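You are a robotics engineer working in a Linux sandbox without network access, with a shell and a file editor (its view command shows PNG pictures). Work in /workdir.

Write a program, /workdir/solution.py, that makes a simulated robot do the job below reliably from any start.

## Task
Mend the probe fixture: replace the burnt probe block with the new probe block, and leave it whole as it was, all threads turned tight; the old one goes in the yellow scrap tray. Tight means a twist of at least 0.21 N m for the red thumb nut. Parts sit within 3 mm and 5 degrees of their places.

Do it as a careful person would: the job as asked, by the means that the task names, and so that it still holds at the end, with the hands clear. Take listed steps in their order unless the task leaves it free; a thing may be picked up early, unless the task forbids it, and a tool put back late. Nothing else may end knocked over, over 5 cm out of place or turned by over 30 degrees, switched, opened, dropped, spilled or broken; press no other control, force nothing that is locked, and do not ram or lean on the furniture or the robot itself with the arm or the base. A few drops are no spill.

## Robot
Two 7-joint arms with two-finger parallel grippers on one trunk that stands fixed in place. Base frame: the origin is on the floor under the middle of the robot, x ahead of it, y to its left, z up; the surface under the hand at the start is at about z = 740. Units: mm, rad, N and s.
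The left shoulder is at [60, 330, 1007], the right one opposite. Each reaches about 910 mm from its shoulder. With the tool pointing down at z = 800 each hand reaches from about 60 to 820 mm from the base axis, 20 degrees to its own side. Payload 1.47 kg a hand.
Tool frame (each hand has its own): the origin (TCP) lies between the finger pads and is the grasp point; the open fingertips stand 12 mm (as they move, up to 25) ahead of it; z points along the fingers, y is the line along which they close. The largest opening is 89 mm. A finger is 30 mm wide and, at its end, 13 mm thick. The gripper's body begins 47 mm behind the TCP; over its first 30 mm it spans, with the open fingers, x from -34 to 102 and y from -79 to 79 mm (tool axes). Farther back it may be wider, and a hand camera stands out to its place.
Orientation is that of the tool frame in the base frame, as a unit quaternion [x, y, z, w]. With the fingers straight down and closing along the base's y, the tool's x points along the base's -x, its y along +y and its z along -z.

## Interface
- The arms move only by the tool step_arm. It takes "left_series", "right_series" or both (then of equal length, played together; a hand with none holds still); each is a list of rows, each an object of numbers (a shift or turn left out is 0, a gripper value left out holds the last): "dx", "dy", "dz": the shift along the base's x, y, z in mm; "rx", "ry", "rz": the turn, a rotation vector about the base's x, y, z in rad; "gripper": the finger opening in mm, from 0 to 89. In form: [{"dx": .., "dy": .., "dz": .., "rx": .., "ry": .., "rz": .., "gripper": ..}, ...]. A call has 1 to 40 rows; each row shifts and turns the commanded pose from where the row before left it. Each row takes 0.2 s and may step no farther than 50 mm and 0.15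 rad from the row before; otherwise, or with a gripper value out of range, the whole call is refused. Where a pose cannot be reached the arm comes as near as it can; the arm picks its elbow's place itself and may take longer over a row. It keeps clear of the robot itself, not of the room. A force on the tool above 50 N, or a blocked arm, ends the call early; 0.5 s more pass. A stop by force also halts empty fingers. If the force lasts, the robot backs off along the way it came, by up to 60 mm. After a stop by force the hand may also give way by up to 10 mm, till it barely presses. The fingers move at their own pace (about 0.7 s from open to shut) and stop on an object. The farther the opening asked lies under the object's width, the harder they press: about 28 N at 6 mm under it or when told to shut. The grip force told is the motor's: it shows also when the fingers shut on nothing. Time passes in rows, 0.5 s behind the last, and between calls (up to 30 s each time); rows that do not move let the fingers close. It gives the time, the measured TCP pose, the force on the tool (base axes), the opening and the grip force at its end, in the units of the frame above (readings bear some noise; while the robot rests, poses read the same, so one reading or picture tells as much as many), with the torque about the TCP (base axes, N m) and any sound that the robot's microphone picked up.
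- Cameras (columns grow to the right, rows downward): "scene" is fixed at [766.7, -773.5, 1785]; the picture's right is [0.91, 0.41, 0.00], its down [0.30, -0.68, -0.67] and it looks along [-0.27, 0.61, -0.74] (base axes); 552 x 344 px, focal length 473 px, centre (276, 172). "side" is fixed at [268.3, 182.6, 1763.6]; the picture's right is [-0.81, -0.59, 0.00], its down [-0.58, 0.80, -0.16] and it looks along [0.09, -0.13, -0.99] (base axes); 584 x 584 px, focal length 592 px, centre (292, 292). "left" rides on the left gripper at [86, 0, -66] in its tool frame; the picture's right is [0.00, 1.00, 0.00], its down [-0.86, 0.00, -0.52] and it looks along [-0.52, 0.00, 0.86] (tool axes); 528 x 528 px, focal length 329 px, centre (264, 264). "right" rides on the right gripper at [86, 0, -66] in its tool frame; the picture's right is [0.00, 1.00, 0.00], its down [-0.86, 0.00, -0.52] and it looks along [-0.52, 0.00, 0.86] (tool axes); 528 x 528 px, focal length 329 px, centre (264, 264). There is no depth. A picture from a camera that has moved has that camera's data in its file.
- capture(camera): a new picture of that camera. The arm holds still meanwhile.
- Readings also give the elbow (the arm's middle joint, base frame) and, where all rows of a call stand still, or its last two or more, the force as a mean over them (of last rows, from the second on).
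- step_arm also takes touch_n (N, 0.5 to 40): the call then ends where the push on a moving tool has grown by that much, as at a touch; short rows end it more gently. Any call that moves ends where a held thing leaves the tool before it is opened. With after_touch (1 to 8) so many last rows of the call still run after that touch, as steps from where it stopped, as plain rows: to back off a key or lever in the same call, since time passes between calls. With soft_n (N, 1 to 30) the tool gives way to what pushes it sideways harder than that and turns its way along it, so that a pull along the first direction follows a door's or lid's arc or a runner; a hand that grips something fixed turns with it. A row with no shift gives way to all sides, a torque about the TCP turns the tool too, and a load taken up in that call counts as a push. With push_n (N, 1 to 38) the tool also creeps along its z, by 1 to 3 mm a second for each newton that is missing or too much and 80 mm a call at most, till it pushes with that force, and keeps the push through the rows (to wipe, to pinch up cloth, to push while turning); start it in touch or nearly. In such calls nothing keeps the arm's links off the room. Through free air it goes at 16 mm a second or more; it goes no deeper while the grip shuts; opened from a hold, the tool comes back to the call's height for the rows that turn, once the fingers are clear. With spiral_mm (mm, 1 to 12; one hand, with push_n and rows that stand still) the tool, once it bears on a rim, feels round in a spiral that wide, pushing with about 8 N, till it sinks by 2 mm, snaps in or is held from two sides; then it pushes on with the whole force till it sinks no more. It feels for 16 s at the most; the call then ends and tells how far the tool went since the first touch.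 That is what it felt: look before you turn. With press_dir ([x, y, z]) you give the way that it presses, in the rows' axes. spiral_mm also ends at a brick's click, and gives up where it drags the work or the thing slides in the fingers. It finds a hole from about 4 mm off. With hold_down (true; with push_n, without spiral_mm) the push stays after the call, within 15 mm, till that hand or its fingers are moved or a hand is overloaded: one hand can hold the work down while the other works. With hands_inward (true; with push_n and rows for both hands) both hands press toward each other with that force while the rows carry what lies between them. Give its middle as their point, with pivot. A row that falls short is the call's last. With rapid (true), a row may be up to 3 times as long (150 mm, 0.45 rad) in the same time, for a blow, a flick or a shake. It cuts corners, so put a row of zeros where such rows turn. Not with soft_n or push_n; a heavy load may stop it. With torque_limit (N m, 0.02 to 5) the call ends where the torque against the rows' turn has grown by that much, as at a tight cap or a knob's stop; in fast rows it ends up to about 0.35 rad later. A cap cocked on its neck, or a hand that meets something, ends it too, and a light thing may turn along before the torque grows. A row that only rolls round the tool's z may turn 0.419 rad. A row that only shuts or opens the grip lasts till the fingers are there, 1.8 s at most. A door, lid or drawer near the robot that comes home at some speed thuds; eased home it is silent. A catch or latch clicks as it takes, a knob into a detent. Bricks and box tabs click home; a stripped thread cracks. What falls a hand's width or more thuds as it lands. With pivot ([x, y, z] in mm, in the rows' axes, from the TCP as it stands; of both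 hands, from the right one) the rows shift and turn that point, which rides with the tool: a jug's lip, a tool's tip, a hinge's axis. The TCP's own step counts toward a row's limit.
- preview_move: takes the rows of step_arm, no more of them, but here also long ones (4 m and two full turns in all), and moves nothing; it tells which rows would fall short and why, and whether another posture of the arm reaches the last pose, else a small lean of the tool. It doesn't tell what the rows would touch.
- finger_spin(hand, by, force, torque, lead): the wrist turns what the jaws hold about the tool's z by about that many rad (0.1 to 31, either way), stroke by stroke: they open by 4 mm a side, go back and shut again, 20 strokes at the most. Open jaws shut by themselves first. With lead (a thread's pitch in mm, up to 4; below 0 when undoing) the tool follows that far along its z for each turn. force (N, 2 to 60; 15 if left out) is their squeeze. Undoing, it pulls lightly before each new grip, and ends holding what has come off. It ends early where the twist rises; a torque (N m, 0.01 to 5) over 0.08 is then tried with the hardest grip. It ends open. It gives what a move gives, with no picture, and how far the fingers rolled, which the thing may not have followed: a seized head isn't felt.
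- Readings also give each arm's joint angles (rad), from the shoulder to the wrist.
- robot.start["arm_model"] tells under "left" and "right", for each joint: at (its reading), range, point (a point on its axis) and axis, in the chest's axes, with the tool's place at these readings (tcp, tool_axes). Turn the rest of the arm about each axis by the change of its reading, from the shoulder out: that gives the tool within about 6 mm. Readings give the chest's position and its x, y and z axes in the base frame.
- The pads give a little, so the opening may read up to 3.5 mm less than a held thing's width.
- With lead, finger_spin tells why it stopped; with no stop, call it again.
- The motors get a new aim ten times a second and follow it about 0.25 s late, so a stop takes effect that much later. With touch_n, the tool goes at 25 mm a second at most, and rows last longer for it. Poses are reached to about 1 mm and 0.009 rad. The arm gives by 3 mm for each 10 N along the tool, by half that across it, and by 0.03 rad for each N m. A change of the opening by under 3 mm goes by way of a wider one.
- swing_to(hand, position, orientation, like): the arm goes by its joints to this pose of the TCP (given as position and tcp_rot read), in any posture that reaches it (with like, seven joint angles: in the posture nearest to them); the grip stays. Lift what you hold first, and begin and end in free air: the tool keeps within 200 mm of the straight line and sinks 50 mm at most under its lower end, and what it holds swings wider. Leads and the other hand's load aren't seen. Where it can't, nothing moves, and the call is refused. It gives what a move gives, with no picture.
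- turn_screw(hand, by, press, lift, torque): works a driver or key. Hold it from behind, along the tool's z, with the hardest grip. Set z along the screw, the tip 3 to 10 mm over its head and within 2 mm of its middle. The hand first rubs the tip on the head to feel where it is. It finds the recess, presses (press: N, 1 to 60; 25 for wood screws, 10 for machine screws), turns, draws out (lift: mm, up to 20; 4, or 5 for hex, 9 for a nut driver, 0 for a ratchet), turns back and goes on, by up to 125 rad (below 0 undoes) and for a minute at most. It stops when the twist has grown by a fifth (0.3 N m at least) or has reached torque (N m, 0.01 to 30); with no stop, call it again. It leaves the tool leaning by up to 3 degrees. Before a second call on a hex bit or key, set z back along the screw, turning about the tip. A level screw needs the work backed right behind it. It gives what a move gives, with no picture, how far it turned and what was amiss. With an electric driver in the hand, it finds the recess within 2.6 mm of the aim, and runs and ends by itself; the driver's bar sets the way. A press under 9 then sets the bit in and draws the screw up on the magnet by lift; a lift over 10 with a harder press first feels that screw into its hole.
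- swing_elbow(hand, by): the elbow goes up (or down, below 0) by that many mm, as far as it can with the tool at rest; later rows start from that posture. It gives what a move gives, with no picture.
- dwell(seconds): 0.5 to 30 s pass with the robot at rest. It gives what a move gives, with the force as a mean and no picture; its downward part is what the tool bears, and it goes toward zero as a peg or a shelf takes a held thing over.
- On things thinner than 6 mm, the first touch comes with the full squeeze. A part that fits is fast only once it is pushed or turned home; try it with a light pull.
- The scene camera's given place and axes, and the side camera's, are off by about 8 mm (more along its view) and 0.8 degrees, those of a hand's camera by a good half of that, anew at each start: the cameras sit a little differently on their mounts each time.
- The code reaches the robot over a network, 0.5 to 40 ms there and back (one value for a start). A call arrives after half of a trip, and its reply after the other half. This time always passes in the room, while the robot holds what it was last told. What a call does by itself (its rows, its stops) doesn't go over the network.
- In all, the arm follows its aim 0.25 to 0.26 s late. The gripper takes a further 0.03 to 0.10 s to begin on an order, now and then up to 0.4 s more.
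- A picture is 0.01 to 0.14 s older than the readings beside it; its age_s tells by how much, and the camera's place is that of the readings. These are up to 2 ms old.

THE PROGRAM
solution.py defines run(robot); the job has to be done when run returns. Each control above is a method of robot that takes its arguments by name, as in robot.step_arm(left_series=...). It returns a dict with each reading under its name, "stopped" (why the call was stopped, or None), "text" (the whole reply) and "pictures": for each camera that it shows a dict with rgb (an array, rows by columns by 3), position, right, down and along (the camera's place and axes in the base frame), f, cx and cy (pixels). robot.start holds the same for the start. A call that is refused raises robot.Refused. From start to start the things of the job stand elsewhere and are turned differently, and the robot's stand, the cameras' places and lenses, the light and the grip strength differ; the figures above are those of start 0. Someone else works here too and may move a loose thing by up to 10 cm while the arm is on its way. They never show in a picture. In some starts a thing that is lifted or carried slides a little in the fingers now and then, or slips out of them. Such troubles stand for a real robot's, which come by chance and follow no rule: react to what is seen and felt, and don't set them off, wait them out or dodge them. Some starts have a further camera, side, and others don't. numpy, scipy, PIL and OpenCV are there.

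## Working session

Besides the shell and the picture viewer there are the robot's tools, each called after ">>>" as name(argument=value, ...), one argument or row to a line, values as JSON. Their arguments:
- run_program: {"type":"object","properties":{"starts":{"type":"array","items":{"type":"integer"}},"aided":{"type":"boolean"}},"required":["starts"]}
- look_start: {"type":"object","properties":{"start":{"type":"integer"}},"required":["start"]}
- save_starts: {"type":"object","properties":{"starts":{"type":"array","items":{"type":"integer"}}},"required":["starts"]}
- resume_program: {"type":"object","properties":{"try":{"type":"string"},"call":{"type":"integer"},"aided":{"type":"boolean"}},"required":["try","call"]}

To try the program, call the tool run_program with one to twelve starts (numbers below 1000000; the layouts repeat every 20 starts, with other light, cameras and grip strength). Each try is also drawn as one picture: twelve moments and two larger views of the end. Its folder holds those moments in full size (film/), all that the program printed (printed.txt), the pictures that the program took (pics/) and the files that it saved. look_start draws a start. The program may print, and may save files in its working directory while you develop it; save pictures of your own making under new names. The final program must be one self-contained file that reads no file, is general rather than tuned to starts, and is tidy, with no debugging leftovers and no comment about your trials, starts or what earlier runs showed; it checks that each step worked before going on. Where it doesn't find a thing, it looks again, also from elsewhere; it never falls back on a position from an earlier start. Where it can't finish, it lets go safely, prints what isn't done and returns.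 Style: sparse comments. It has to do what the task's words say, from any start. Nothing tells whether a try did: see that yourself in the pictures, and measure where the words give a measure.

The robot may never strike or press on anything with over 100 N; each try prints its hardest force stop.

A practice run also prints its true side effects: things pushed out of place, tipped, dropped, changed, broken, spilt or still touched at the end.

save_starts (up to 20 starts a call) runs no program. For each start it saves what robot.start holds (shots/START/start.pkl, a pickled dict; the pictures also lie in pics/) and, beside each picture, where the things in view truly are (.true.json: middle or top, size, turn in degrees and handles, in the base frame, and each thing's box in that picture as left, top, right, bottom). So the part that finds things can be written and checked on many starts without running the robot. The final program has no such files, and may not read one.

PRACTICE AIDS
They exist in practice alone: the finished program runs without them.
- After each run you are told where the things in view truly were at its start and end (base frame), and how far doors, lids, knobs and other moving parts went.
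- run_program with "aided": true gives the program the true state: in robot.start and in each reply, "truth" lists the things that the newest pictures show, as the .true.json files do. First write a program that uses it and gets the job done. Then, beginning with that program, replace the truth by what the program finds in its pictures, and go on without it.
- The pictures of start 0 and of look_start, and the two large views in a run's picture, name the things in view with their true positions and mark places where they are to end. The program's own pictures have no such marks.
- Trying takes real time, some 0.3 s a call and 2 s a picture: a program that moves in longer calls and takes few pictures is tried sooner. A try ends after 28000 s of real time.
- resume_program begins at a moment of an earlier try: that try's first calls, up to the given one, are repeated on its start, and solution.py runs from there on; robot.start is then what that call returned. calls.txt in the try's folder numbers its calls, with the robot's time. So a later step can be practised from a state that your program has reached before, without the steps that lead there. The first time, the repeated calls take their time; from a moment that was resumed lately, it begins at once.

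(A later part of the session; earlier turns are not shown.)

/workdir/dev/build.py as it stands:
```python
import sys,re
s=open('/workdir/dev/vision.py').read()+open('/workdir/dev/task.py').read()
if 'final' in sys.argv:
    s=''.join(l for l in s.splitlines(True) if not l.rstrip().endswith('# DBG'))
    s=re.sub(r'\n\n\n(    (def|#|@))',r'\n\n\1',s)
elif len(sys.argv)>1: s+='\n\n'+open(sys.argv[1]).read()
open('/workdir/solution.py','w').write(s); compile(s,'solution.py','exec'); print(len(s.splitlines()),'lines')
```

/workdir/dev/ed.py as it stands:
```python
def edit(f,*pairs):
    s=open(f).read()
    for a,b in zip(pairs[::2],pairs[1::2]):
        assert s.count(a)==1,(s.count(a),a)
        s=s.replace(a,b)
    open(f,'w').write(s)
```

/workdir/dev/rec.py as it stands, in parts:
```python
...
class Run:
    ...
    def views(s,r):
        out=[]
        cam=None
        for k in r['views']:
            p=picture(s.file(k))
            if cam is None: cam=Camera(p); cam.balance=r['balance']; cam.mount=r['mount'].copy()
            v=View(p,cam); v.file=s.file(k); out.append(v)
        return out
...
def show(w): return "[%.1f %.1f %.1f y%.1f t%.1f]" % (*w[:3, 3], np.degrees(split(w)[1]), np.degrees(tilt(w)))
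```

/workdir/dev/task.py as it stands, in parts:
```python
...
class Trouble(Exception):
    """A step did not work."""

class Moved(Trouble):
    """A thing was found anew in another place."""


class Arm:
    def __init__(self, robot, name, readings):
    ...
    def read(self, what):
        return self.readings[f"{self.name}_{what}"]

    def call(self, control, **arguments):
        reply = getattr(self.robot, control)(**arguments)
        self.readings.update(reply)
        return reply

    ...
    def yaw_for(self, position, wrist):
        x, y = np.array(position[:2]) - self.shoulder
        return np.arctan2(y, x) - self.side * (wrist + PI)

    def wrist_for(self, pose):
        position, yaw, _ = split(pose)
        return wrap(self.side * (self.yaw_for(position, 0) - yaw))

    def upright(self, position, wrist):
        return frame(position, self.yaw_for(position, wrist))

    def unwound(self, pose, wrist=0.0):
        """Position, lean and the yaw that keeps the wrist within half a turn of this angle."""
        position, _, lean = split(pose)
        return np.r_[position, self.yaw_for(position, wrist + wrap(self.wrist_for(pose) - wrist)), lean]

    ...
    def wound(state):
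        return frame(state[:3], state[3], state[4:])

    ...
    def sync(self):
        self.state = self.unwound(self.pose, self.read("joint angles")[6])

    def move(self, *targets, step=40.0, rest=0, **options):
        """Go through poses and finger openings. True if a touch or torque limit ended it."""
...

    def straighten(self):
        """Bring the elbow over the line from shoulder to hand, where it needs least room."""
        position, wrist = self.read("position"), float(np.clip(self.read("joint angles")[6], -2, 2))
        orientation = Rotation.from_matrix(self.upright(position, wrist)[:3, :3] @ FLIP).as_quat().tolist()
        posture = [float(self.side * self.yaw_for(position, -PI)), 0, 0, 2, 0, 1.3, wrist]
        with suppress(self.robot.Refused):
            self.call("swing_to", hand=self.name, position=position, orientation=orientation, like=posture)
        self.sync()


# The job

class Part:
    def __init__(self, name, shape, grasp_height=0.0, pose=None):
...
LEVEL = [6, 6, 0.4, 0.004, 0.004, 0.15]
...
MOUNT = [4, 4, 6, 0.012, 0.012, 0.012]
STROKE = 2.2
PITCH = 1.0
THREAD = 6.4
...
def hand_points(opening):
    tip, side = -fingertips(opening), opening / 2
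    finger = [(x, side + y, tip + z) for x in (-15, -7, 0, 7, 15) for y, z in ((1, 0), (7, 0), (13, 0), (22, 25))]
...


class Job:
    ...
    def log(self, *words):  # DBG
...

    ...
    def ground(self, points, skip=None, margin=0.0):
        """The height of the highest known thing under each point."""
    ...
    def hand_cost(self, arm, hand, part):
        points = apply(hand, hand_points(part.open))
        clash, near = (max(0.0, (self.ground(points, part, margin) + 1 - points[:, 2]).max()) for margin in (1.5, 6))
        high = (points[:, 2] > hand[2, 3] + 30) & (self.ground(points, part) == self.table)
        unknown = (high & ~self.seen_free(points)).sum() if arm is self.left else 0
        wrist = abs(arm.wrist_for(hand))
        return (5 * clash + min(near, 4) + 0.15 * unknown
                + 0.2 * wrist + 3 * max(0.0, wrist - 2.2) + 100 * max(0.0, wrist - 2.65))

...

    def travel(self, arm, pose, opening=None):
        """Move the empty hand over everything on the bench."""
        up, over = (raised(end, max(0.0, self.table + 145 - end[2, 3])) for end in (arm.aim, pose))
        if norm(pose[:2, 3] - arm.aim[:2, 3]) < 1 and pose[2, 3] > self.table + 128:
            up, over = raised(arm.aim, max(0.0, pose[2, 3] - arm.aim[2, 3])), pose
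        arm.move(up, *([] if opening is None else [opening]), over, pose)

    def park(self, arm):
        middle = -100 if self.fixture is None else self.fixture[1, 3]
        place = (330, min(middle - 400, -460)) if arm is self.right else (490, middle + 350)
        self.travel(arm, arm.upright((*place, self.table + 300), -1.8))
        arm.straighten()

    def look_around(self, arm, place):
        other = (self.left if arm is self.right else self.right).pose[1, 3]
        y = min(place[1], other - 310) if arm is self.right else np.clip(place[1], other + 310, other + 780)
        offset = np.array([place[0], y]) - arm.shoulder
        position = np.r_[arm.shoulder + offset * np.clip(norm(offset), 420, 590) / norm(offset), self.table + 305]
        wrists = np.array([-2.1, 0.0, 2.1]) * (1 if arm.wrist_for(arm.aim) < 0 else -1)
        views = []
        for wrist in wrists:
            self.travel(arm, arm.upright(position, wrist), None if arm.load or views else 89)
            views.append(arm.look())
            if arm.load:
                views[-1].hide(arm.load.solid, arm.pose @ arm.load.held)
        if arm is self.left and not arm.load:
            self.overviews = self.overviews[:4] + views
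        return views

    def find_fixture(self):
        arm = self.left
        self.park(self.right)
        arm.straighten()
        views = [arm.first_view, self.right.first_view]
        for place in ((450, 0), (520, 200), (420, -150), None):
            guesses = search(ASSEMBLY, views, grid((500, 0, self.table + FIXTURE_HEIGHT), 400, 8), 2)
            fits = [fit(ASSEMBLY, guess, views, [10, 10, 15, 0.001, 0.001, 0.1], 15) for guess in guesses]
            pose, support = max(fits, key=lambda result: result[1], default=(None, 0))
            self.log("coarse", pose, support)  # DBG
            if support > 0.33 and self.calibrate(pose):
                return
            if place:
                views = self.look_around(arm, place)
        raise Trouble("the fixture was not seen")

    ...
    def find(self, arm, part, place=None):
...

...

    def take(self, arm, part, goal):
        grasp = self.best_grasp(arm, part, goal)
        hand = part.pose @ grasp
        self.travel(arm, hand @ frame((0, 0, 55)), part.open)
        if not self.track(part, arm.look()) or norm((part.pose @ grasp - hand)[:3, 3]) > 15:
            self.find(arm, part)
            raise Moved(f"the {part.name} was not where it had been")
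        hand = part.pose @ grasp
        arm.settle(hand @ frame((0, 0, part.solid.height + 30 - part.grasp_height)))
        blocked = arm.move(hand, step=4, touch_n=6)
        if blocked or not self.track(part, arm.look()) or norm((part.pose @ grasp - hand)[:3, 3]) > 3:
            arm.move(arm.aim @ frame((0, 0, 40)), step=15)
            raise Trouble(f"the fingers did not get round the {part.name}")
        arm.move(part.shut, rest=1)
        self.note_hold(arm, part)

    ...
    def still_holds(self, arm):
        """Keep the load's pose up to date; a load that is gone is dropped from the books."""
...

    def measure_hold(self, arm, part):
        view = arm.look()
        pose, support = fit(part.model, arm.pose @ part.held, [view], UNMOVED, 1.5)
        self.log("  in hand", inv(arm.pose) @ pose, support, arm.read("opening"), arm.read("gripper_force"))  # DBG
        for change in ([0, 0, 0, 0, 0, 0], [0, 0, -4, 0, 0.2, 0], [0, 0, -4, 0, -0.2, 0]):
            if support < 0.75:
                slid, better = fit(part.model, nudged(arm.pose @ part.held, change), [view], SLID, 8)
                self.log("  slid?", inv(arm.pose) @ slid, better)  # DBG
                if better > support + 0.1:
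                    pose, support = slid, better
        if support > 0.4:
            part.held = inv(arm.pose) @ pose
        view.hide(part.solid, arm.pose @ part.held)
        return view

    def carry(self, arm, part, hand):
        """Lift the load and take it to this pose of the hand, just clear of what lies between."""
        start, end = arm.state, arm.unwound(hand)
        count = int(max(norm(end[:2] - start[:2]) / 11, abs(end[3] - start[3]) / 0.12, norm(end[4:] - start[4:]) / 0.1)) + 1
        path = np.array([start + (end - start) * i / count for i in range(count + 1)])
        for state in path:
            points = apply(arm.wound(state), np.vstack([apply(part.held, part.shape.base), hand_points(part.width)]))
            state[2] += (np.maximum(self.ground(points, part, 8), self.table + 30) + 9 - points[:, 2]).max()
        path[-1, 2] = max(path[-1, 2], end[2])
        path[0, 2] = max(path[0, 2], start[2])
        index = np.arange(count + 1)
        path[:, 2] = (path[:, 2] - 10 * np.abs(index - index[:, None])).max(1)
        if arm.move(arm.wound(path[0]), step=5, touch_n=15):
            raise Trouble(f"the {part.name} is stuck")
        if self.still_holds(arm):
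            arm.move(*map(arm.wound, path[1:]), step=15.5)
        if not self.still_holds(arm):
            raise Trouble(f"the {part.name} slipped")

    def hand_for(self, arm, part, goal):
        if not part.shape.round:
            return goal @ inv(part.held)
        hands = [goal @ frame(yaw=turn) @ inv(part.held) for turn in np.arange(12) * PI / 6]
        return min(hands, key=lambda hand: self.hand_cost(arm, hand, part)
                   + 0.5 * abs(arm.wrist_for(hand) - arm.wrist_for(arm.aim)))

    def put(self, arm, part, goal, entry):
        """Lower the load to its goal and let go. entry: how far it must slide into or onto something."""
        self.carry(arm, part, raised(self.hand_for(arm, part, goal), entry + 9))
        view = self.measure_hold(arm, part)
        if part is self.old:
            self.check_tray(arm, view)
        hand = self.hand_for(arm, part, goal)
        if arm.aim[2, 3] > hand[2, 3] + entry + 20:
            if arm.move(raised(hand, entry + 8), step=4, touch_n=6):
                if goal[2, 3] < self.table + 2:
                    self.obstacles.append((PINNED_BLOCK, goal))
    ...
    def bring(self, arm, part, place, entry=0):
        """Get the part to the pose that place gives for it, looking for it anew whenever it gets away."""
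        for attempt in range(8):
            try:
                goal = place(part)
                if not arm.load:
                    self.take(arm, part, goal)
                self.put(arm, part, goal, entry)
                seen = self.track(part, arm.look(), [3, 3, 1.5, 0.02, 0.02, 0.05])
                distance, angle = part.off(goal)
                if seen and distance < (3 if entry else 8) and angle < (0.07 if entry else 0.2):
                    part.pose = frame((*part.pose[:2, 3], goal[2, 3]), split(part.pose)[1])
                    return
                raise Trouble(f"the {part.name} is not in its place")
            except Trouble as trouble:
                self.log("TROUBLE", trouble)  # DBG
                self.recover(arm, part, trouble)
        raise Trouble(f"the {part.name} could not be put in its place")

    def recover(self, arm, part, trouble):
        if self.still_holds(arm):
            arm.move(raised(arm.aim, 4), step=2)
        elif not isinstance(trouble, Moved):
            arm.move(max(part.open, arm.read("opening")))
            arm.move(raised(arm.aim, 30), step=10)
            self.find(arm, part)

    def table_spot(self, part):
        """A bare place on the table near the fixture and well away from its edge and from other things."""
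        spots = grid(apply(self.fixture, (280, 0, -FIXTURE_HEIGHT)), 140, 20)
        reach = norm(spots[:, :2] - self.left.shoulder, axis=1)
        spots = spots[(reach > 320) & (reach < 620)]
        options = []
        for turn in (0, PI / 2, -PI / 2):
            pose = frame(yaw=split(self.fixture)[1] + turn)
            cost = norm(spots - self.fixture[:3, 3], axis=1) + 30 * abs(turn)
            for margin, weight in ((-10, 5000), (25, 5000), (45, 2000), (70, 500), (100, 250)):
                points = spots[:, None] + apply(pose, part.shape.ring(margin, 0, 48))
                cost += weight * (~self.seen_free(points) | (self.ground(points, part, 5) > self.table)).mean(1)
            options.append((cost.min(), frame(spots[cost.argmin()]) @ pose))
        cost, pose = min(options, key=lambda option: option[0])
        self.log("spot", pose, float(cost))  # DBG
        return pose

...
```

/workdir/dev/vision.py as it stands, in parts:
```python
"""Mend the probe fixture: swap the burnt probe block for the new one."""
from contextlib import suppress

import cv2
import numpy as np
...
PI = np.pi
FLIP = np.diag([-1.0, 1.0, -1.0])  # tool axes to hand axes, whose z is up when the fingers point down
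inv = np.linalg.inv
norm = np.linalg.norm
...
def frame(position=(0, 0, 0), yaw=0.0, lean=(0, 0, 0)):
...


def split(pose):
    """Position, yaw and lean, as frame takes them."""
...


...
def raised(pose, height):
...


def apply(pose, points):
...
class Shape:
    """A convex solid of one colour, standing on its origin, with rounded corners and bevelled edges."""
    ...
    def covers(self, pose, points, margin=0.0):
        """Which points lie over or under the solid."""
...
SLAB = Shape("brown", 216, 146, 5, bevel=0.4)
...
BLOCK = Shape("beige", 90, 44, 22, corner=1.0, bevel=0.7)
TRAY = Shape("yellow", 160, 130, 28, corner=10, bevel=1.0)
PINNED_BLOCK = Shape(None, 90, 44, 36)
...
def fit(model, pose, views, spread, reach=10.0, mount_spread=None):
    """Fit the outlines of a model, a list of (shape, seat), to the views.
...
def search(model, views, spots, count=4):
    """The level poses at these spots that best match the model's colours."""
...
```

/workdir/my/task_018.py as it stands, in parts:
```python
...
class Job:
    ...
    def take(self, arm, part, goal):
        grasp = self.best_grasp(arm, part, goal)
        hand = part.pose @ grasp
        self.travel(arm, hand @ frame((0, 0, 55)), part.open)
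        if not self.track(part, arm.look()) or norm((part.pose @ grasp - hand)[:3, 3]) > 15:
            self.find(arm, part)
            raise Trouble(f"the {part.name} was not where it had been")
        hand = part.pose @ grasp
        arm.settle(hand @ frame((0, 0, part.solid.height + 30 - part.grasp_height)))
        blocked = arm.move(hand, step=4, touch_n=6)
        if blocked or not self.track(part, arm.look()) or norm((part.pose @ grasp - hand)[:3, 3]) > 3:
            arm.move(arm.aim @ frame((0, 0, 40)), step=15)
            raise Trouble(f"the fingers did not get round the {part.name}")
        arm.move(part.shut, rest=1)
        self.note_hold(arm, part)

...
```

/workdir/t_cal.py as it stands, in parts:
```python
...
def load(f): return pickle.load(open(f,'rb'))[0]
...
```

View /workdir/my/v44.png

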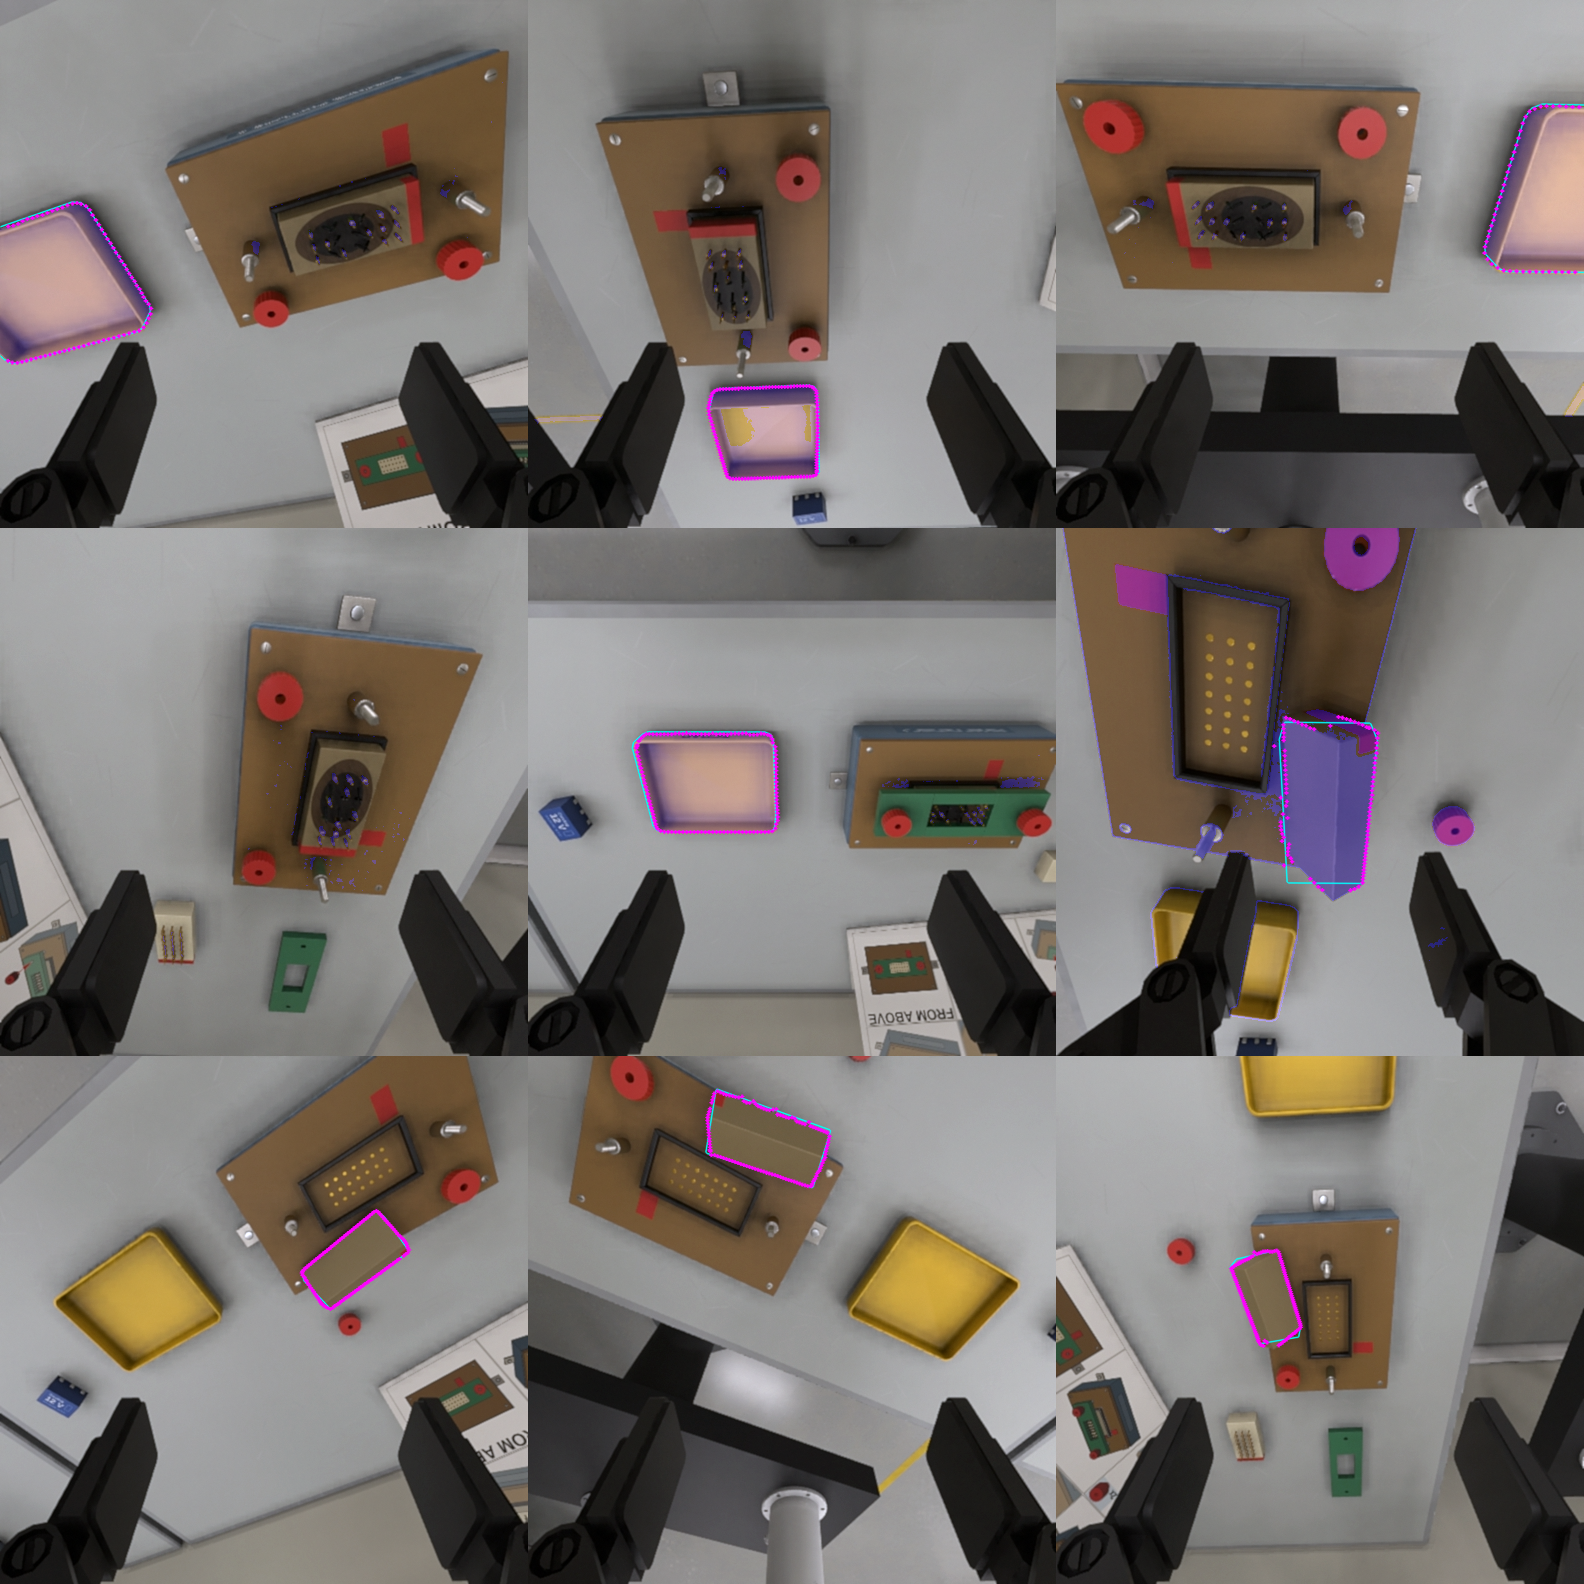

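```bash
cd /workdir && cat > my/kin.py <<'E'
import pickle,numpy as np
from scipy.spatial.transform import Rotation as R
from scipy.optimize import least_squares
np.set_printoptions(precision=2,suppress=True,linewidth=200)
st=pickle.load(open('/workdir/shots/0/start.pkl','rb')); m=st['arm_model']['left']
def fk(q):
    T=np.eye(4); el=None
    for i,(p,a,q0,qi) in enumerate(zip(m['point'],m['axis'],m['at'],q)):
        if i==3: el=T[:3,:3]@p+T[:3,3]+[0,0,1007]
        M=np.eye(4); M[:3,:3]=R.from_rotvec(np.array(a)*(qi-q0)).as_matrix(); M[:3,3]=p-M[:3,:3]@p
        T=T@M
    return T[:3,:3]@m['tcp']+T[:3,3]+[0,0,1007], T[:3,:3]@np.array(m['tool_axes']).T, el
def ik(r,z,lean=0):
    def f(x):
        p,Rm,_=fk([0,x[0],0,x[1],0,x[2],0]); return [p[0]-60-r,p[2]-z,300*(Rm[0,2]-np.sin(lean))]
    s=least_squares(f,[0.2,1.8,1.0],bounds=([-2,0,-1.6],[2,3.15,3.1])); return np.array([0,s.x[0],0,s.x[1],0,s.x[2],0]),np.abs(s.fun).max()
if __name__=='__main__':
    for (r0,z0),(r1,z1) in [((270,930),(600,930)),((330,930),(690,930)),((430,1040),(660,930)),((450,930),(620,930)),((280,1040),(650,930)),((420,1045),(300,930)),((590,1045),(270,930))]:
        a,_=ik(r0,z0); b,e=ik(r1,z1)
        P=np.array([fk(a+(b-a)*t)[0] for t in np.linspace(0,1,11)])
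        print(r0,z0,r1,z1,round(e,1),P[:,2].round(),'elbow r',fk(a)[2][0].round()-60,fk(b)[2][0].round()-60)
    for z in (765,830,885,930):
        print(z,[(l,max(r for r in range(650,900,4) if ik(r,z,l)[1]<0.5)) for l in (0,0.3,0.6)], [(r,round(ik(r,z)[0][3],2)) for r in (200,240,280)])
E
python3 my/kin.py; grep -h "found scrap tray" -B6 runs/01[678]*/printed.txt runs/021*/log.txt | grep "candidate scrap" | awk '{print $(NF-1)}' | sort -n | tail -60 | tr '\n' ' '
```

```text
270 930 600 930 0.0 [930. 947. 961. 971. 976. 978. 976. 970. 960. 947. 930.] elbow r -145.0 179.0
330 930 690 930 0.0 [930. 952. 969. 981. 988. 989. 986. 977. 965. 949. 930.] elbow r -77.0 264.0
430 1040 660 930 0.0 [1040. 1039. 1035. 1029. 1021. 1011.  999.  984.  968.  950.  930.] elbow r 3.0 233.0
450 930 620 930 0.0 [930. 934. 937. 939. 940. 940. 940. 939. 936. 934. 930.] elbow r 46.0 197.0
280 1040 650 930 0.0 [1040. 1053. 1061. 1063. 1060. 1051. 1037. 1017.  993.  963.  930.] elbow r -147.0 224.0
420 1045 300 930 0.0 [1045. 1035. 1025. 1014. 1003.  992.  980.  968.  956.  943.  930.] elbow r -7.0 -111.0
590 1045 270 930 0.0 [1045. 1049. 1049. 1047. 1040. 1031. 1017. 1001.  980.  957.  930.] elbow r 165.0 -145.0
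765 [(0, 722), (0.3, 794), (0.6, 846)] [(200, np.float64(3.15)), (240, np.float64(3.06)), (280, np.float64(2.92))]
830 [(0, 718), (0.3, 794), (0.6, 850)] [(200, np.float64(3.13)), (240, np.float64(3.01)), (280, np.float64(2.88))]
885 [(0, 710), (0.3, 786), (0.6, 850)] [(200, np.float64(3.02)), (240, np.float64(2.92)), (280, np.float64(2.8))]
930 [(0, 702), (0.3, 778), (0.6, 846)] [(200, np.float64(2.9)), (240, np.float64(2.81)), (280, np.float64(2.71))]
0.59 0.59 0.59 0.60 0.60 0.61 0.61 0.61 0.61 0.61 0.61 0.62 0.62 0.62 0.62 0.63 0.63 0.63 0.63 0.63 0.64 0.64 0.65 0.65 0.65 0.65 0.65 0.65 0.65 0.66 0.66 0.67 0.67 0.67 0.67 0.68 0.68 0.69 0.69 0.69 0.69 0.70 0.70 0.71 0.71 0.71 0.72 0.72 0.72 0.73 0.73 0.74 0.75 0.76 0.77 0.77 0.80 0.82 0.83 0.88 
```

```bash
cd /workdir && cat > my/trayfit.py <<'E'
import sys; sys.path.insert(0,'/workdir/dev')
from rec import *
cases=[]
for n in ['021_start44','021_start40','021_start41','021_start55','021_start65','021_start48']:
    R=Run(n)
    rs=[r for r in R.fits if r['by']=='recognise' and r['model'][0][0]=='TRAY']
    r=max(rs,key=lambda r:r['out'][1]); cases.append((R.views(r),r['out'][0]))
def score(p):
    sh=Shape("yellow",p[0],p[1],p[2],corner=p[3],bevel=p[4],foot=(p[5],p[6]))
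    return [fit([(sh,frame())],pose,v,np.add(LEVEL,[4,4,2,0,0,.1]),4) for v,pose in cases]
p=np.array([160,130,28,10,1,1,1.]); best=np.mean([s for _,s in score(p)]); print(best)
for step in (3,1.5):
  for rep in range(2):
    for i in range(7):
        for d in (step,-step):
            q=p.copy(); q[i]+=d*(2 if i in(3,5) else 1)
            if q[i]<0: continue
            s=np.mean([s for _,s in score(q)])
            if s>best+0.003: best,p=s,q; print(p,round(best,3),flush=True); break
print([(show(a),round(s,2)) for a,s in score(p)])
E
timeout 550 python3 my/trayfit.py
```

```text
0.6960284427972692
[157. 130.  28.  10.   1.   1.   1.] 0.792
[157. 127.  28.  10.   1.   1.   1.] 0.908
[157. 127.  28.  10.   4.   1.   1.] 0.912
[157. 127.  28.  10.   4.   7.   1.] 0.919
[157. 127.  28.   4.   4.   7.   1.] 0.932
[157. 127.  28.   7.   4.   7.   1.] 0.952
[('[546.8 -258.3 743.1 y89.9 t0.1]', np.float64(0.98)), ('[447.9 -259.0 742.6 y89.9 t0.5]', np.float64(0.97)), ('[546.2 -257.7 742.5 y90.0 t0.4]', np.float64(0.97)), ('[397.7 -408.4 743.2 y89.9 t0.5]', np.float64(0.92)), ('[397.5 -359.6 742.7 y90.1 t0.2]', np.float64(0.91)), ('[446.9 -258.7 742.7 y90.0 t0.6]', np.float64(0.97))]
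```

```bash
cd /workdir && sed -i 's/^def score(p):/cases=[(v,frame((*pose[:2,3],740.2),split(pose)[1])) for v,pose in cases]\ndef score(p):/; s/np.add(LEVEL,\[4,4,2,0,0,.1\])/[10,10,0.05,.001,.001,.1]/; s/^p=np.array(\[160,130,28,10,1,1,1.\])/p=np.array([157,127,30,7,2,7,1.])/; s/for step in (3,1.5)/for step in (2,1)/' my/trayfit.py && timeout 570 python3 my/trayfit.py
```

```text
0.8539963166705168
[155. 127.  30.   7.   2.   7.   1.] 0.898
[155. 127.  30.   7.   2.   3.   1.] 0.902
[155. 127.  30.   7.   2.   3.   3.] 0.935
[156. 127.  30.   7.   2.   3.   3.] 0.941
[156. 126.  30.   7.   2.   3.   3.] 0.947
[('[546.9 -258.7 740.2 y89.9 t0.0]', np.float64(0.98)), ('[448.0 -259.4 740.2 y89.9 t0.0]', np.float64(0.97)), ('[546.2 -258.0 740.2 y89.8 t0.0]', np.float64(0.97)), ('[397.6 -409.1 740.2 y89.9 t0.0]', np.float64(0.97)), ('[397.7 -359.6 740.2 y89.8 t0.0]', np.float64(0.85)), ('[447.0 -259.2 740.2 y89.8 t0.0]', np.float64(0.95))]
```

```bash
cd /workdir && python3 - <<'E'
import sys,re; sys.path.insert(0,'dev')
from ed import edit
s=open('dev/task.py').read()
def between(a,b): return s[s.index(a):s.index(b)]
edit('dev/task.py',
between('    def straighten(self):','\n\n# The job'),
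'''    def swing(self, pose):
        """Go through free air, ending with the elbow over the line from shoulder to hand, where it needs least room."""
        position, orientation = pose[:3, 3], Rotation.from_matrix(pose[:3, :3] @ FLIP).as_quat()
        posture = np.array([self.side * self.yaw_for(position, -PI), 0, 0, 2, 0, 1.3, self.wrist_for(pose)])
        try:
            stopped = self.call("swing_to", hand=self.name, position=position.tolist(),
                                orientation=orientation.tolist(), like=posture.tolist())["stopped"]
        except self.robot.Refused:
            print("swing refused")  # DBG
            return self.move(pose)
        self.sync()
        if stopped:
            raise Trouble(stopped)

    def tuck_elbow(self):
        (x, y), (u, v) = (np.array(self.read(what)[:2]) - self.shoulder for what in ("position", "elbow"))
        if self.side * (y * u - x * v) > 25 * np.hypot(x, y):
            self.call("swing_elbow", hand=self.name, by=100)
            self.sync()
''',
between('    def travel(self, arm','    def look_around'),
'''    def travel(self, arm, pose, opening=None):
        """Move the hand over everything on the bench."""
        up, over = (raised(end, max(0.0, self.table + 145 - end[2, 3])) for end in (arm.aim, pose))
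        arm.move(up, *([] if opening is None else [opening]))
        arm.swing(over)
        if over[2, 3] > pose[2, 3]:
            arm.move(pose)

    def park(self, arm):
        middle = -100 if self.fixture is None else self.fixture[1, 3]
        place = (330, min(middle - 400, -460)) if arm is self.right else (490, middle + 350)
        self.travel(arm, arm.upright((*place, self.table + 300), -1.8))

''',
'''        arm.straighten()
        views = [arm.first_view''','''        views = [arm.first_view''',
'''        wrist = abs(arm.wrist_for(hand))
        return (5 * clash + min(near, 4) + 0.15 * unknown
''','''        wrist, far = abs(arm.wrist_for(hand)), max(0.0, norm(hand[:2, 3] - arm.shoulder) - REACH)
        return (5 * clash + min(near, 4) + 0.15 * unknown + far
''',
'STROKE = 2.2\n','REACH = 690\nSTROKE = 2.2\n',
'''    def take(self, arm, part, goal):
''','''    def draw_near(self, arm, part):
        """With the hand leaning out, hook a part that lies too far off and slide it closer."""
        offset = part.pose[:2, 3] - arm.shoulder
        out = offset / norm(offset)
        beyond = ((apply(part.pose, part.shape.vertices)[:, :2] - arm.shoulder) @ out).max() + 22
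        position = np.r_[arm.shoulder + beyond * out, part.pose[2, 3] + 33]
        hook = frame(position, arm.yaw_for(position, 0), (0.6 * out[1], -0.6 * out[0], 0))
        self.travel(arm, raised(hook, 50), 10)
        if not arm.move(hook, step=4, touch_n=5):
            arm.move(frame((*out * (REACH - 50 - norm(offset)), 0)) @ hook, step=4, touch_n=8)
        arm.move(frame((*out * 6, 10)) @ arm.aim, step=4)

    def take(self, arm, part, goal):
        if norm(part.pose[:2, 3] - arm.shoulder) > REACH:
            self.draw_near(arm, part)
            raise Trouble(f"the {part.name} was out of reach")
''',
'''            self.find(arm, part)
            raise Moved(f"the {part.name} was not where it had been")
''','''            raise Trouble(f"the {part.name} was not where it had been")
''',
'''

class Moved(Trouble):
    """A thing was found anew in another place."""
''','',
between('    def carry(self, arm','    def hand_for'),
'''    def route(self, part, goal):
        """Poses that lead a block on or off the fixture lengthwise and beside the studs, where it can stay low."""
        leaves, arrives = (SLAB.covers(self.fixture, pose[:3, 3]) for pose in (part.pose, goal))
        if part.shape is not BLOCK or leaves == arrives:
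            return []
        inner, outer = (inv(self.fixture) @ pose for pose in ((part.pose, goal) if leaves else (goal, part.pose)))
        gate = np.copysign(175, outer[0, 3])
        points = [(inner[0, 3], 52), (gate, 52)] + [(gate, outer[1, 3])] * int(abs(outer[0, 3]) < 175)
        poses = [self.fixture @ frame((x, y, 0), PI * np.round(split(inner)[1] / PI)) for x, y in points]
        return poses if leaves else poses[::-1]

    def carry(self, arm, part, goal, height):
        """Lift the load and take it to this height over its goal, just clear of what lies between."""
        path = [arm.state]
        for pose in self.route(part, goal) + [goal]:
            start, end = path[-1], arm.unwound(raised(self.hand_for(arm, part, pose), height))
            way = end - start
            count = int(max(norm(way[:2]) / 11, abs(way[3]) / 0.12, norm(way[4:]) / 0.1)) + 1
            path += [start + way * i / count for i in range(1, count + 1)]
        path, index = np.array(path), np.arange(len(path))
        for state in path:
            points = apply(arm.wound(state), np.vstack([apply(part.held, part.shape.base), hand_points(part.width)]))
            state[2] += (np.maximum(self.ground(points, part, 8), self.table + 30) + 9 - points[:, 2]).max()
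        path[[0, -1], 2] = np.maximum(path[[0, -1], 2], (arm.state[2], end[2]))
        path[:, 2] = (path[:, 2] - 10 * np.abs(index - index[:, None])).max(1)
        if arm.move(arm.wound(path[0]), step=5, touch_n=15):
            raise Trouble(f"the {part.name} is stuck")
        for first in range(1, len(path), 12):
            self.check_hold(arm, part)
            arm.move(*map(arm.wound, path[first:first + 12]), step=15.5)
            arm.tuck_elbow()
        self.check_hold(arm, part)

''',
'''    def measure_hold(self''','''    def check_hold(self, arm, part):
        if not self.still_holds(arm):
            raise Trouble(f"the {part.name} slipped")

    def measure_hold(self''',
'self.carry(arm, part, raised(self.hand_for(arm, part, goal), entry + 9))','self.carry(arm, part, goal, entry + 9)',
'''            if not self.still_holds(arm):
                raise Trouble(f"the {part.name} slipped")
            self.log("  gap"''','''            self.check_hold(arm, part)
            self.log("  gap"''',
'''        for attempt in range(8):
            try:
                goal = place(part)
''','''        for attempt in range(8):
            try:
                if attempt:
                    self.recover(arm, part)
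                goal = place(part)
''',
'''                self.log("TROUBLE", trouble)  # DBG
                self.recover(arm, part, trouble)
        raise Trouble(f"the {part.name} could not be put in its place")

    def recover(self, arm, part, trouble):
''','''                self.log("TROUBLE", trouble)  # DBG
                last = trouble
        raise last

    def recover(self, arm, part):
''',
'        elif not isinstance(trouble, Moved):\n','        else:\n',
'''        except Trouble as trouble:
            self.log("TROUBLE", trouble)  # DBG
            self.recover(arm, nut, trouble)
''','''        except Trouble:
            self.log("TROUBLE", "nut off")  # DBG
            self.recover(arm, nut)
''',
'(reach > 320)','(reach > 360)')
edit('dev/vision.py','from contextlib import suppress\n\n','','TRAY = Shape("yellow", 160, 130, 28, corner=10, bevel=1.0)','TRAY = Shape("yellow", 156, 126, 30, corner=7, bevel=2, foot=(3, 3))')
E
python3 dev/build.py dev/tail.py; grep -n "def covers" -A7 dev/vision.py
```

```text
1039 lines
75:    def covers(self, pose, points, margin=0.0):
76-        """Which points lie over or under the solid."""
77-        hull = cv2.convexHull(apply(pose, self.vertices)[:, :2].astype(np.float32))[:, 0]
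78-        along = np.roll(hull, -1, 0) - hull
79-        normal = np.c_[along[:, 1], -along[:, 0]] / (norm(along, axis=1)[:, None] + 1e-9)
80-        return (points[..., :2] @ normal.T - (hull * normal).sum(1)).max(-1) <= margin
81-
82-
```

>>> run_program(
  starts=[67,57,71,44,55,51,26,33],
  aided=true,
)

```text
start 67: the program ran to its end; ended at 741 s after 411 calls; force stops 0; side effects: none; picture: runs/022_start67/film.png
truly, at the start (base frame, mm): new probe block middle [522.0, 127.0, 758.0], turned 121.0 degrees; guard plate middle [397.0, -80.0, 817.0], turned -90.0 degrees; red thumb nut middle [397.0, -8.0, 832.0], turned -90.0 degrees; red thumb nut middle [397.0, -152.0, 832.0], turned -90.0 degrees; burnt probe block middle [397.0, -80.0, 808.0], turned -90.0 degrees; scrap tray top [397.0, -360.0, 744.0], turned -90.0 degrees; yellow scrap tray middle [397.0, -360.0, 754.0], turned -90.0 degrees; blue power relay middle [447.0, -560.0, 755.0], turned -78.0 degrees; leaflet middle [727.0, -105.0, 873.0], turned -93.0 degrees
truly, at the end (base frame, mm): new probe block middle [397.0, -79.0, 808.0], turned -90.0 degrees; guard plate middle [397.0, -79.0, 817.0], turned -90.0 degrees; red thumb nut middle [397.0, -8.0, 832.0], turned -94.0 degrees; red thumb nut middle [397.0, -152.0, 832.0], turned -82.0 degrees; burnt probe block middle [396.0, -355.0, 762.0], turned -90.0 degrees; scrap tray top [397.0, -360.0, 744.0], turned -90.0 degrees; blue power relay middle [447.0, -560.0, 755.0], turned -78.0 degrees; yellow scrap tray middle [397.0, -360.0, 754.0], turned -90.0 degrees
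392 stopped in row 12 (left hand): the held thing left the tool; the comma
The new block is fitted, both nuts are tight and the burnt block is in the scrap tray.

start 57: the program ran to its end; ended at 721 s after 388 calls; force stops 0; side effects: none; picture: runs/022_start57/film.png
truly, at the start (base frame, mm): new probe block middle [298.0, 199.0, 758.0], turned 148.0 degrees; guard plate middle [397.0, -30.0, 817.0], turned -90.0 degrees; red thumb nut middle [397.0, 42.0, 832.0], turned -90.0 degrees; red thumb nut middle [397.0, -102.0, 832.0], turned -90.0 degrees; burnt probe block middle [397.0, -30.0, 808.0], turned -90.0 degrees; scrap tray top [397.0, -310.0, 744.0], turned -90.0 degrees; leaflet middle [648.0, -142.0, 873.0], turned -72.0 degrees; yellow scrap tray middle [397.0, -310.0, 754.0], turned -90.0 degrees
truly, at the end (base frame, mm): new probe block middle [397.0, -30.0, 808.0], turned -90.0 degrees; guard plate middle [397.0, -30.0, 817.0], turned -90.0 degrees; red thumb nut middle [397.0, 42.0, 832.0], turned -99.0 degrees; red thumb nut middle [397.0, -102.0, 832.0], turned -82.0 degrees; burnt probe block middle [395.0, -305.0, 762.0], turned -90.0 degrees; scrap tray top [397.0, -310.0, 744.0], turned -90.0 degrees; blue power relay middle [447.0, -510.0, 755.0], turned -78.0 degrees; yellow scrap tray middle [397.0, -310.0, 754.0], turned -90.0 degrees
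The new block is fitted, both nuts are tight and the burnt block is in the scrap tray.

start 71: the program ran to its end; ended at 700 s after 384 calls; force stops 0; side effects: none; picture: runs/022_start71/film.png
truly, at the start (base frame, mm): new probe block middle [717.0, 349.0, 758.0], turned 124.0 degrees; guard plate middle [497.0, 70.0, 817.0], turned -90.0 degrees; red thumb nut middle [497.0, 142.0, 832.0], turned -90.0 degrees; red thumb nut middle [497.0, -2.0, 832.0], turned -90.0 degrees; burnt probe block middle [497.0, 70.0, 808.0], turned -90.0 degrees; scrap tray top [497.0, -210.0, 744.0], turned -90.0 degrees; yellow scrap tray middle [497.0, -210.0, 754.0], turned -90.0 degrees; leaflet middle [825.0, 41.0, 873.0], turned -106.0 degrees; blue power relay middle [547.0, -410.0, 755.0], turned -78.0 degrees
truly, at the end (base frame, mm): new probe block middle [497.0, 70.0, 808.0], turned -90.0 degrees; guard plate middle [496.0, 70.0, 817.0], turned -90.0 degrees; red thumb nut middle [497.0, 142.0, 832.0], turned -119.0 degrees; red thumb nut middle [497.0, -2.0, 832.0], turned -134.0 degrees; burnt probe block middle [498.0, -204.0, 762.0], turned -90.0 degrees; scrap tray top [497.0, -210.0, 744.0], turned -90.0 degrees; blue power relay middle [547.0, -410.0, 755.0], turned -78.0 degrees; yellow scrap tray middle [497.0, -210.0, 754.0], turned -90.0 degrees
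The new block is fitted, both nuts are tight and the burnt block is in the scrap tray.

start 44: the program ran to its end; ended at 712 s after 413 calls; force stops 0; side effects: none; picture: runs/022_start44/film.png
truly, at the start (base frame, mm): new probe block middle [686.0, 257.0, 758.0], turned -89.0 degrees; guard plate middle [547.0, 20.0, 817.0], turned -90.0 degrees; red thumb nut middle [547.0, 92.0, 832.0], turned -90.0 degrees; red thumb nut middle [547.0, -52.0, 832.0], turned -90.0 degrees; burnt probe block middle [547.0, 20.0, 808.0], turned -90.0 degrees; scrap tray top [547.0, -260.0, 744.0], turned -90.0 degrees; yellow scrap tray middle [547.0, -260.0, 754.0], turned -90.0 degrees
truly, at the end (base frame, mm): new probe block middle [547.0, 20.0, 808.0], turned -90.0 degrees; guard plate middle [547.0, 20.0, 817.0], turned -90.0 degrees; red thumb nut middle [547.0, 92.0, 832.0], turned -110.0 degrees; red thumb nut middle [547.0, -52.0, 832.0], turned -131.0 degrees; burnt probe block middle [546.0, -259.0, 762.0], turned -90.0 degrees; scrap tray top [547.0, -260.0, 744.0], turned -90.0 degrees; blue power relay middle [597.0, -460.0, 755.0], turned -78.0 degrees; yellow scrap tray middle [547.0, -260.0, 754.0], turned -90.0 degrees
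317 stopped in row 9 (right hand): the held thing left the tool; the comma
The new block is fitted, both nuts are tight and the burnt block is in the scrap tray.

start 55: the program ran to its end; ended at 702 s after 390 calls; force stops 0; side effects: none; picture: runs/022_start55/film.png
truly, at the start (base frame, mm): new probe block middle [470.0, 127.0, 758.0], turned 16.0 degrees; guard plate middle [397.0, -130.0, 817.0], turned -90.0 degrees; red thumb nut middle [397.0, -58.0, 832.0], turned -90.0 degrees; red thumb nut middle [397.0, -202.0, 832.0], turned -90.0 degrees; burnt probe block middle [397.0, -130.0, 808.0], turned -90.0 degrees; scrap tray top [397.0, -410.0, 744.0], turned -90.0 degrees; yellow scrap tray middle [397.0, -410.0, 754.0], turned -90.0 degrees; leaflet middle [645.0, -268.0, 873.0], turned -93.0 degrees; blue power relay middle [447.0, -610.0, 755.0], turned -78.0 degrees
truly, at the end (base frame, mm): new probe block middle [397.0, -130.0, 808.0], turned -90.0 degrees; guard plate middle [398.0, -131.0, 817.0], turned -90.0 degrees; red thumb nut middle [397.0, -58.0, 832.0], turned 135.0 degrees; red thumb nut middle [397.0, -202.0, 832.0], turned -80.0 degrees; burnt probe block middle [398.0, -404.0, 762.0], turned -90.0 degrees; scrap tray top [397.0, -410.0, 744.0], turned -90.0 degrees; blue power relay middle [447.0, -610.0, 755.0], turned -78.0 degrees; yellow scrap tray middle [397.0, -410.0, 754.0], turned -90.0 degrees
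The new block is fitted, both nuts are tight and the burnt block is in the scrap tray.

start 51: the program ran to its end; ended at 687 s after 375 calls; force stops 0; side effects: none; picture: runs/022_start51/film.png
truly, at the start (base frame, mm): new probe block middle [717.0, 349.0, 758.0], turned 124.0 degrees; guard plate middle [497.0, 70.0, 817.0], turned -90.0 degrees; red thumb nut middle [497.0, 142.0, 832.0], turned -90.0 degrees; red thumb nut middle [497.0, -2.0, 832.0], turned -90.0 degrees; burnt probe block middle [497.0, 70.0, 808.0], turned -90.0 degrees; scrap tray top [497.0, -210.0, 744.0], turned -90.0 degrees; yellow scrap tray middle [497.0, -210.0, 754.0], turned -90.0 degrees
truly, at the end (base frame, mm): new probe block middle [497.0, 70.0, 808.0], turned -90.0 degrees; guard plate middle [498.0, 70.0, 817.0], turned -90.0 degrees; red thumb nut middle [497.0, 142.0, 832.0], turned -115.0 degrees; red thumb nut middle [497.0, -2.0, 832.0], turned -132.0 degrees; burnt probe block middle [496.0, -204.0, 762.0], turned -90.0 degrees; scrap tray top [497.0, -210.0, 744.0], turned -90.0 degrees; blue power relay middle [547.0, -410.0, 755.0], turned -78.0 degrees; yellow scrap tray middle [497.0, -210.0, 754.0], turned -90.0 degrees
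The new block is fitted, both nuts are tight and the burnt block is in the scrap tray.

start 26: the program ran to its end; ended at 688 s after 378 calls; force stops 0; side effects: none; picture: runs/022_start26/film.png
truly, at the start (base frame, mm): new probe block middle [596.0, -6.0, 758.0], turned 141.0 degrees; guard plate middle [447.0, 20.0, 817.0], turned -90.0 degrees; red thumb nut middle [447.0, 92.0, 832.0], turned -90.0 degrees; red thumb nut middle [447.0, -52.0, 832.0], turned -90.0 degrees; burnt probe block middle [447.0, 20.0, 808.0], turned -90.0 degrees; scrap tray top [447.0, -260.0, 744.0], turned -90.0 degrees; yellow scrap tray middle [447.0, -260.0, 754.0], turned -90.0 degrees; blue power relay middle [497.0, -460.0, 755.0], turned -78.0 degrees; leaflet middle [769.0, -27.0, 873.0], turned -92.0 degrees
truly, at the end (base frame, mm): new probe block middle [447.0, 20.0, 808.0], turned -90.0 degrees; guard plate middle [448.0, 21.0, 817.0], turned -90.0 degrees; red thumb nut middle [447.0, 92.0, 832.0], turned -113.0 degrees; red thumb nut middle [447.0, -52.0, 832.0], turned -81.0 degrees; burnt probe block middle [446.0, -253.0, 762.0], turned -90.0 degrees; scrap tray top [447.0, -260.0, 744.0], turned -90.0 degrees; blue power relay middle [497.0, -460.0, 755.0], turned -78.0 degrees; yellow scrap tray middle [447.0, -260.0, 754.0], turned -90.0 degrees
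The new block is fitted, both nuts are tight and the burnt block is in the scrap tray.

start 33: the program ran to its end; ended at 751 s after 436 calls; force stops 0; side effects: none; picture: runs/022_start33/film.png
truly, at the start (base frame, mm): new probe block middle [628.0, 349.0, 758.0], turned -124.0 degrees; guard plate middle [497.0, 20.0, 817.0], turned -90.0 degrees; red thumb nut middle [497.0, 92.0, 832.0], turned -90.0 degrees; red thumb nut middle [497.0, -52.0, 832.0], turned -90.0 degrees; burnt probe block middle [497.0, 20.0, 808.0], turned -90.0 degrees; scrap tray top [497.0, -260.0, 744.0], turned -90.0 degrees; yellow scrap tray middle [497.0, -260.0, 754.0], turned -90.0 degrees
truly, at the end (base frame, mm): new probe block middle [497.0, 20.0, 808.0], turned -90.0 degrees; guard plate middle [497.0, 21.0, 817.0], turned -90.0 degrees; red thumb nut middle [497.0, 92.0, 832.0], turned -115.0 degrees; red thumb nut middle [497.0, -52.0, 832.0], turned -130.0 degrees; burnt probe block middle [497.0, -259.0, 762.0], turned -90.0 degrees; scrap tray top [497.0, -260.0, 744.0], turned -90.0 degrees; blue power relay middle [547.0, -460.0, 755.0], turned -78.0 degrees; yellow scrap tray middle [497.0, -260.0, 754.0], turned -90.0 degrees
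341 stopped in row 9 (left hand): the held thing left the tool; the comman
410 stopped in row 12 (left hand): the held thing left the tool; the comma
The new block is fitted, both nuts are tight and the burnt block is in the scrap tray.
```

```bash
cd /workdir && cat > my/elb2.py <<'E'
import pickle,sys,glob,numpy as np,re,collections
np.set_printoptions(precision=2,suppress=True,linewidth=200)
for d in sorted(glob.glob('/workdir/runs/%s_*'%sys.argv[1])):
    try: c=pickle.load(open(d+'/calls.pkl','rb'))
    except: continue
    t=open(d+'/log.txt').read()
    m=re.search(r'touched \S+ \[(\S+) (\S+)',t)
    fx,fy=map(float,m.groups()) if m else (0,0)
    c2=[x for x in c if x[0]=='left' and x[1]!='capture']
    E=np.array([r['left_elbow'] for a,ctl,args,r,t in c2]);P=np.array([r['left_position'] for a,ctl,args,r,t in c2]);Q=np.array([r['left_joint angles'] for a,ctl,args,r,t in c2])
    i=E[:,1].argmax()
    print(d[-11:],fx,fy,'max elbow y-fy %.0f'%(E[i,1]-fy),'call',i,c2[i][1],E[i].round(),P[i].round(),'q3',Q[:,2].min(),Q[:,2].max(),'q7',Q[:,6].min(),Q[:,6].max(),'tucks',sum(x[1]=='swing_elbow' for x in c),'hand y-fy %.0f'%(P[:,1].max()-fy))
E
python3 my/elb2.py 022; grep -h "swing refused" runs/022*/printed.txt | wc -l; grep -h -A8 TROUBLE runs/022*/log.txt | grep "found\|TROUBLE" | cut -c1-100; grep -h "^[0-9]* spot\|found scrap" runs/022*/log.txt; sed -n 185,200p runs/021_start71/calls.txt; grep "touched" runs/021_start71/log.txt
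```

```text
022_start26 447.1 20.8 max elbow y-fy 312 call 299 swing_to [  64.  333. 1304.] [ 491.  370. 1040.] q3 -0.386 0.536 q7 -2.276 2.395 tucks 0 hand y-fy 350
022_start33 496.5 20.3 max elbow y-fy 323 call 168 step_arm [ 248.  343. 1238.] [628. 350. 816.] q3 -0.716 0.744 q7 -2.262 2.201 tucks 0 hand y-fy 351
022_start44 546.5 20.8 max elbow y-fy 317 call 171 step_arm [ 198.  338. 1271.] [524. 342. 781.] q3 -0.754 0.754 q7 -2.269 2.203 tucks 0 hand y-fy 350
022_start51 497.7 70.3 max elbow y-fy 277 call 144 step_arm [ 240.  347. 1243.] [616. 310. 815.] q3 -0.674 0.803 q7 -2.276 2.208 tucks 4 hand y-fy 350
022_start55 396.7 -129.5 max elbow y-fy 489 call 133 step_arm [  45.  359. 1306.] [418. 270. 887.] q3 -0.77 0.749 q7 -2.227 2.464 tucks 5 hand y-fy 400
022_start57 397.3 -29.9 max elbow y-fy 368 call 168 step_arm [ 191.  338. 1271.] [497. 288. 764.] q3 -0.67 1.798 q7 -2.272 2.382 tucks 1 hand y-fy 350
022_start67 397.5 -79.5 max elbow y-fy 417 call 132 step_arm [  39.  338. 1302.] [416. 280. 885.] q3 -0.724 0.747 q7 -2.265 2.604 tucks 2 hand y-fy 361
022_start71 497.0 69.7 max elbow y-fy 277 call 147 step_arm [ 241.  346. 1245.] [616. 310. 815.] q3 -0.681 0.805 q7 -2.283 2.204 tucks 4 hand y-fy 350
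0
341 TROUBLE stopped in row 9 (left hand): the held thing left the tool; the commanded pose is now th
356 found new block [629.4 350.8 740.5 y57.3 t0.0]
410 TROUBLE stopped in row 12 (left hand): the held thing left the tool; the commanded pose is now t
424 found guard plate [468.0 225.5 743.3 y89.1 t0.1]
317 TROUBLE stopped in row 9 (right hand): the held thing left the tool; the commanded pose is now t
332 found burnt block [493.6 22.5 791.2 y90.4 t0.1]
392 TROUBLE stopped in row 12 (left hand): the held thing left the tool; the commanded pose is now t
407 found guard plate [414.3 220.2 740.6 y163.6 t0.1]
238 spot [466.8 280.8 740.0 y-179.9 t0.0] 323.04
285 found scrap tray [447.3 -258.6 739.7 y90.1 t0.2]
238 spot [456.7 340.3 740.4 y90.0 t0.0] 341.95
285 found scrap tray [496.5 -258.8 739.9 y89.8 t0.3]
244 spot [525.7 340.8 740.2 y90.2 t0.0] 340.17
294 found scrap tray [547.2 -258.4 740.2 y89.9 t0.2]
240 spot [497.2 330.4 740.3 y-179.9 t0.0] 327.51
287 found scrap tray [497.7 -209.6 739.7 y89.9 t0.4]
250 spot [416.4 270.5 740.4 y-179.9 t0.0] 471.55
300 found scrap tray [397.6 -408.7 740.6 y89.8 t0.1]
240 spot [496.5 290.1 740.4 y90.1 t0.0] 343.97
288 found scrap tray [397.2 -310.0 739.7 y90.2 t0.1]
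247 spot [416.9 280.5 740.2 y-179.9 t0.0] 431.93
294 found scrap tray [397.8 -359.1 740.4 y89.7 t0.2]
244 spot [496.9 329.7 739.9 y-180.0 t0.0] 332.72
293 found scrap tray [496.4 -210.4 739.8 y90.0 t0.0]
185 332.6 s swing_to
186 339.8 s step_arm
187 340.9 s dwell
188 340.9 s capture
189 343.4 s step_arm
190 344.4 s dwell
191 344.5 s capture
192 346.3 s step_arm
193 347.3 s dwell
194 347.3 s capture
195 349.1 s step_arm
196 350.1 s dwell
197 350.1 s capture
198 359.1 s step_arm
199 359.8 s step_arm
200 360.7 s step_arm
38 touched 4.85 [497.1 69.7 790.3 y90.1 t0.0] 0.92 [ 7.4 -0.  -0.  -0.1 -0.3  0.2]
```

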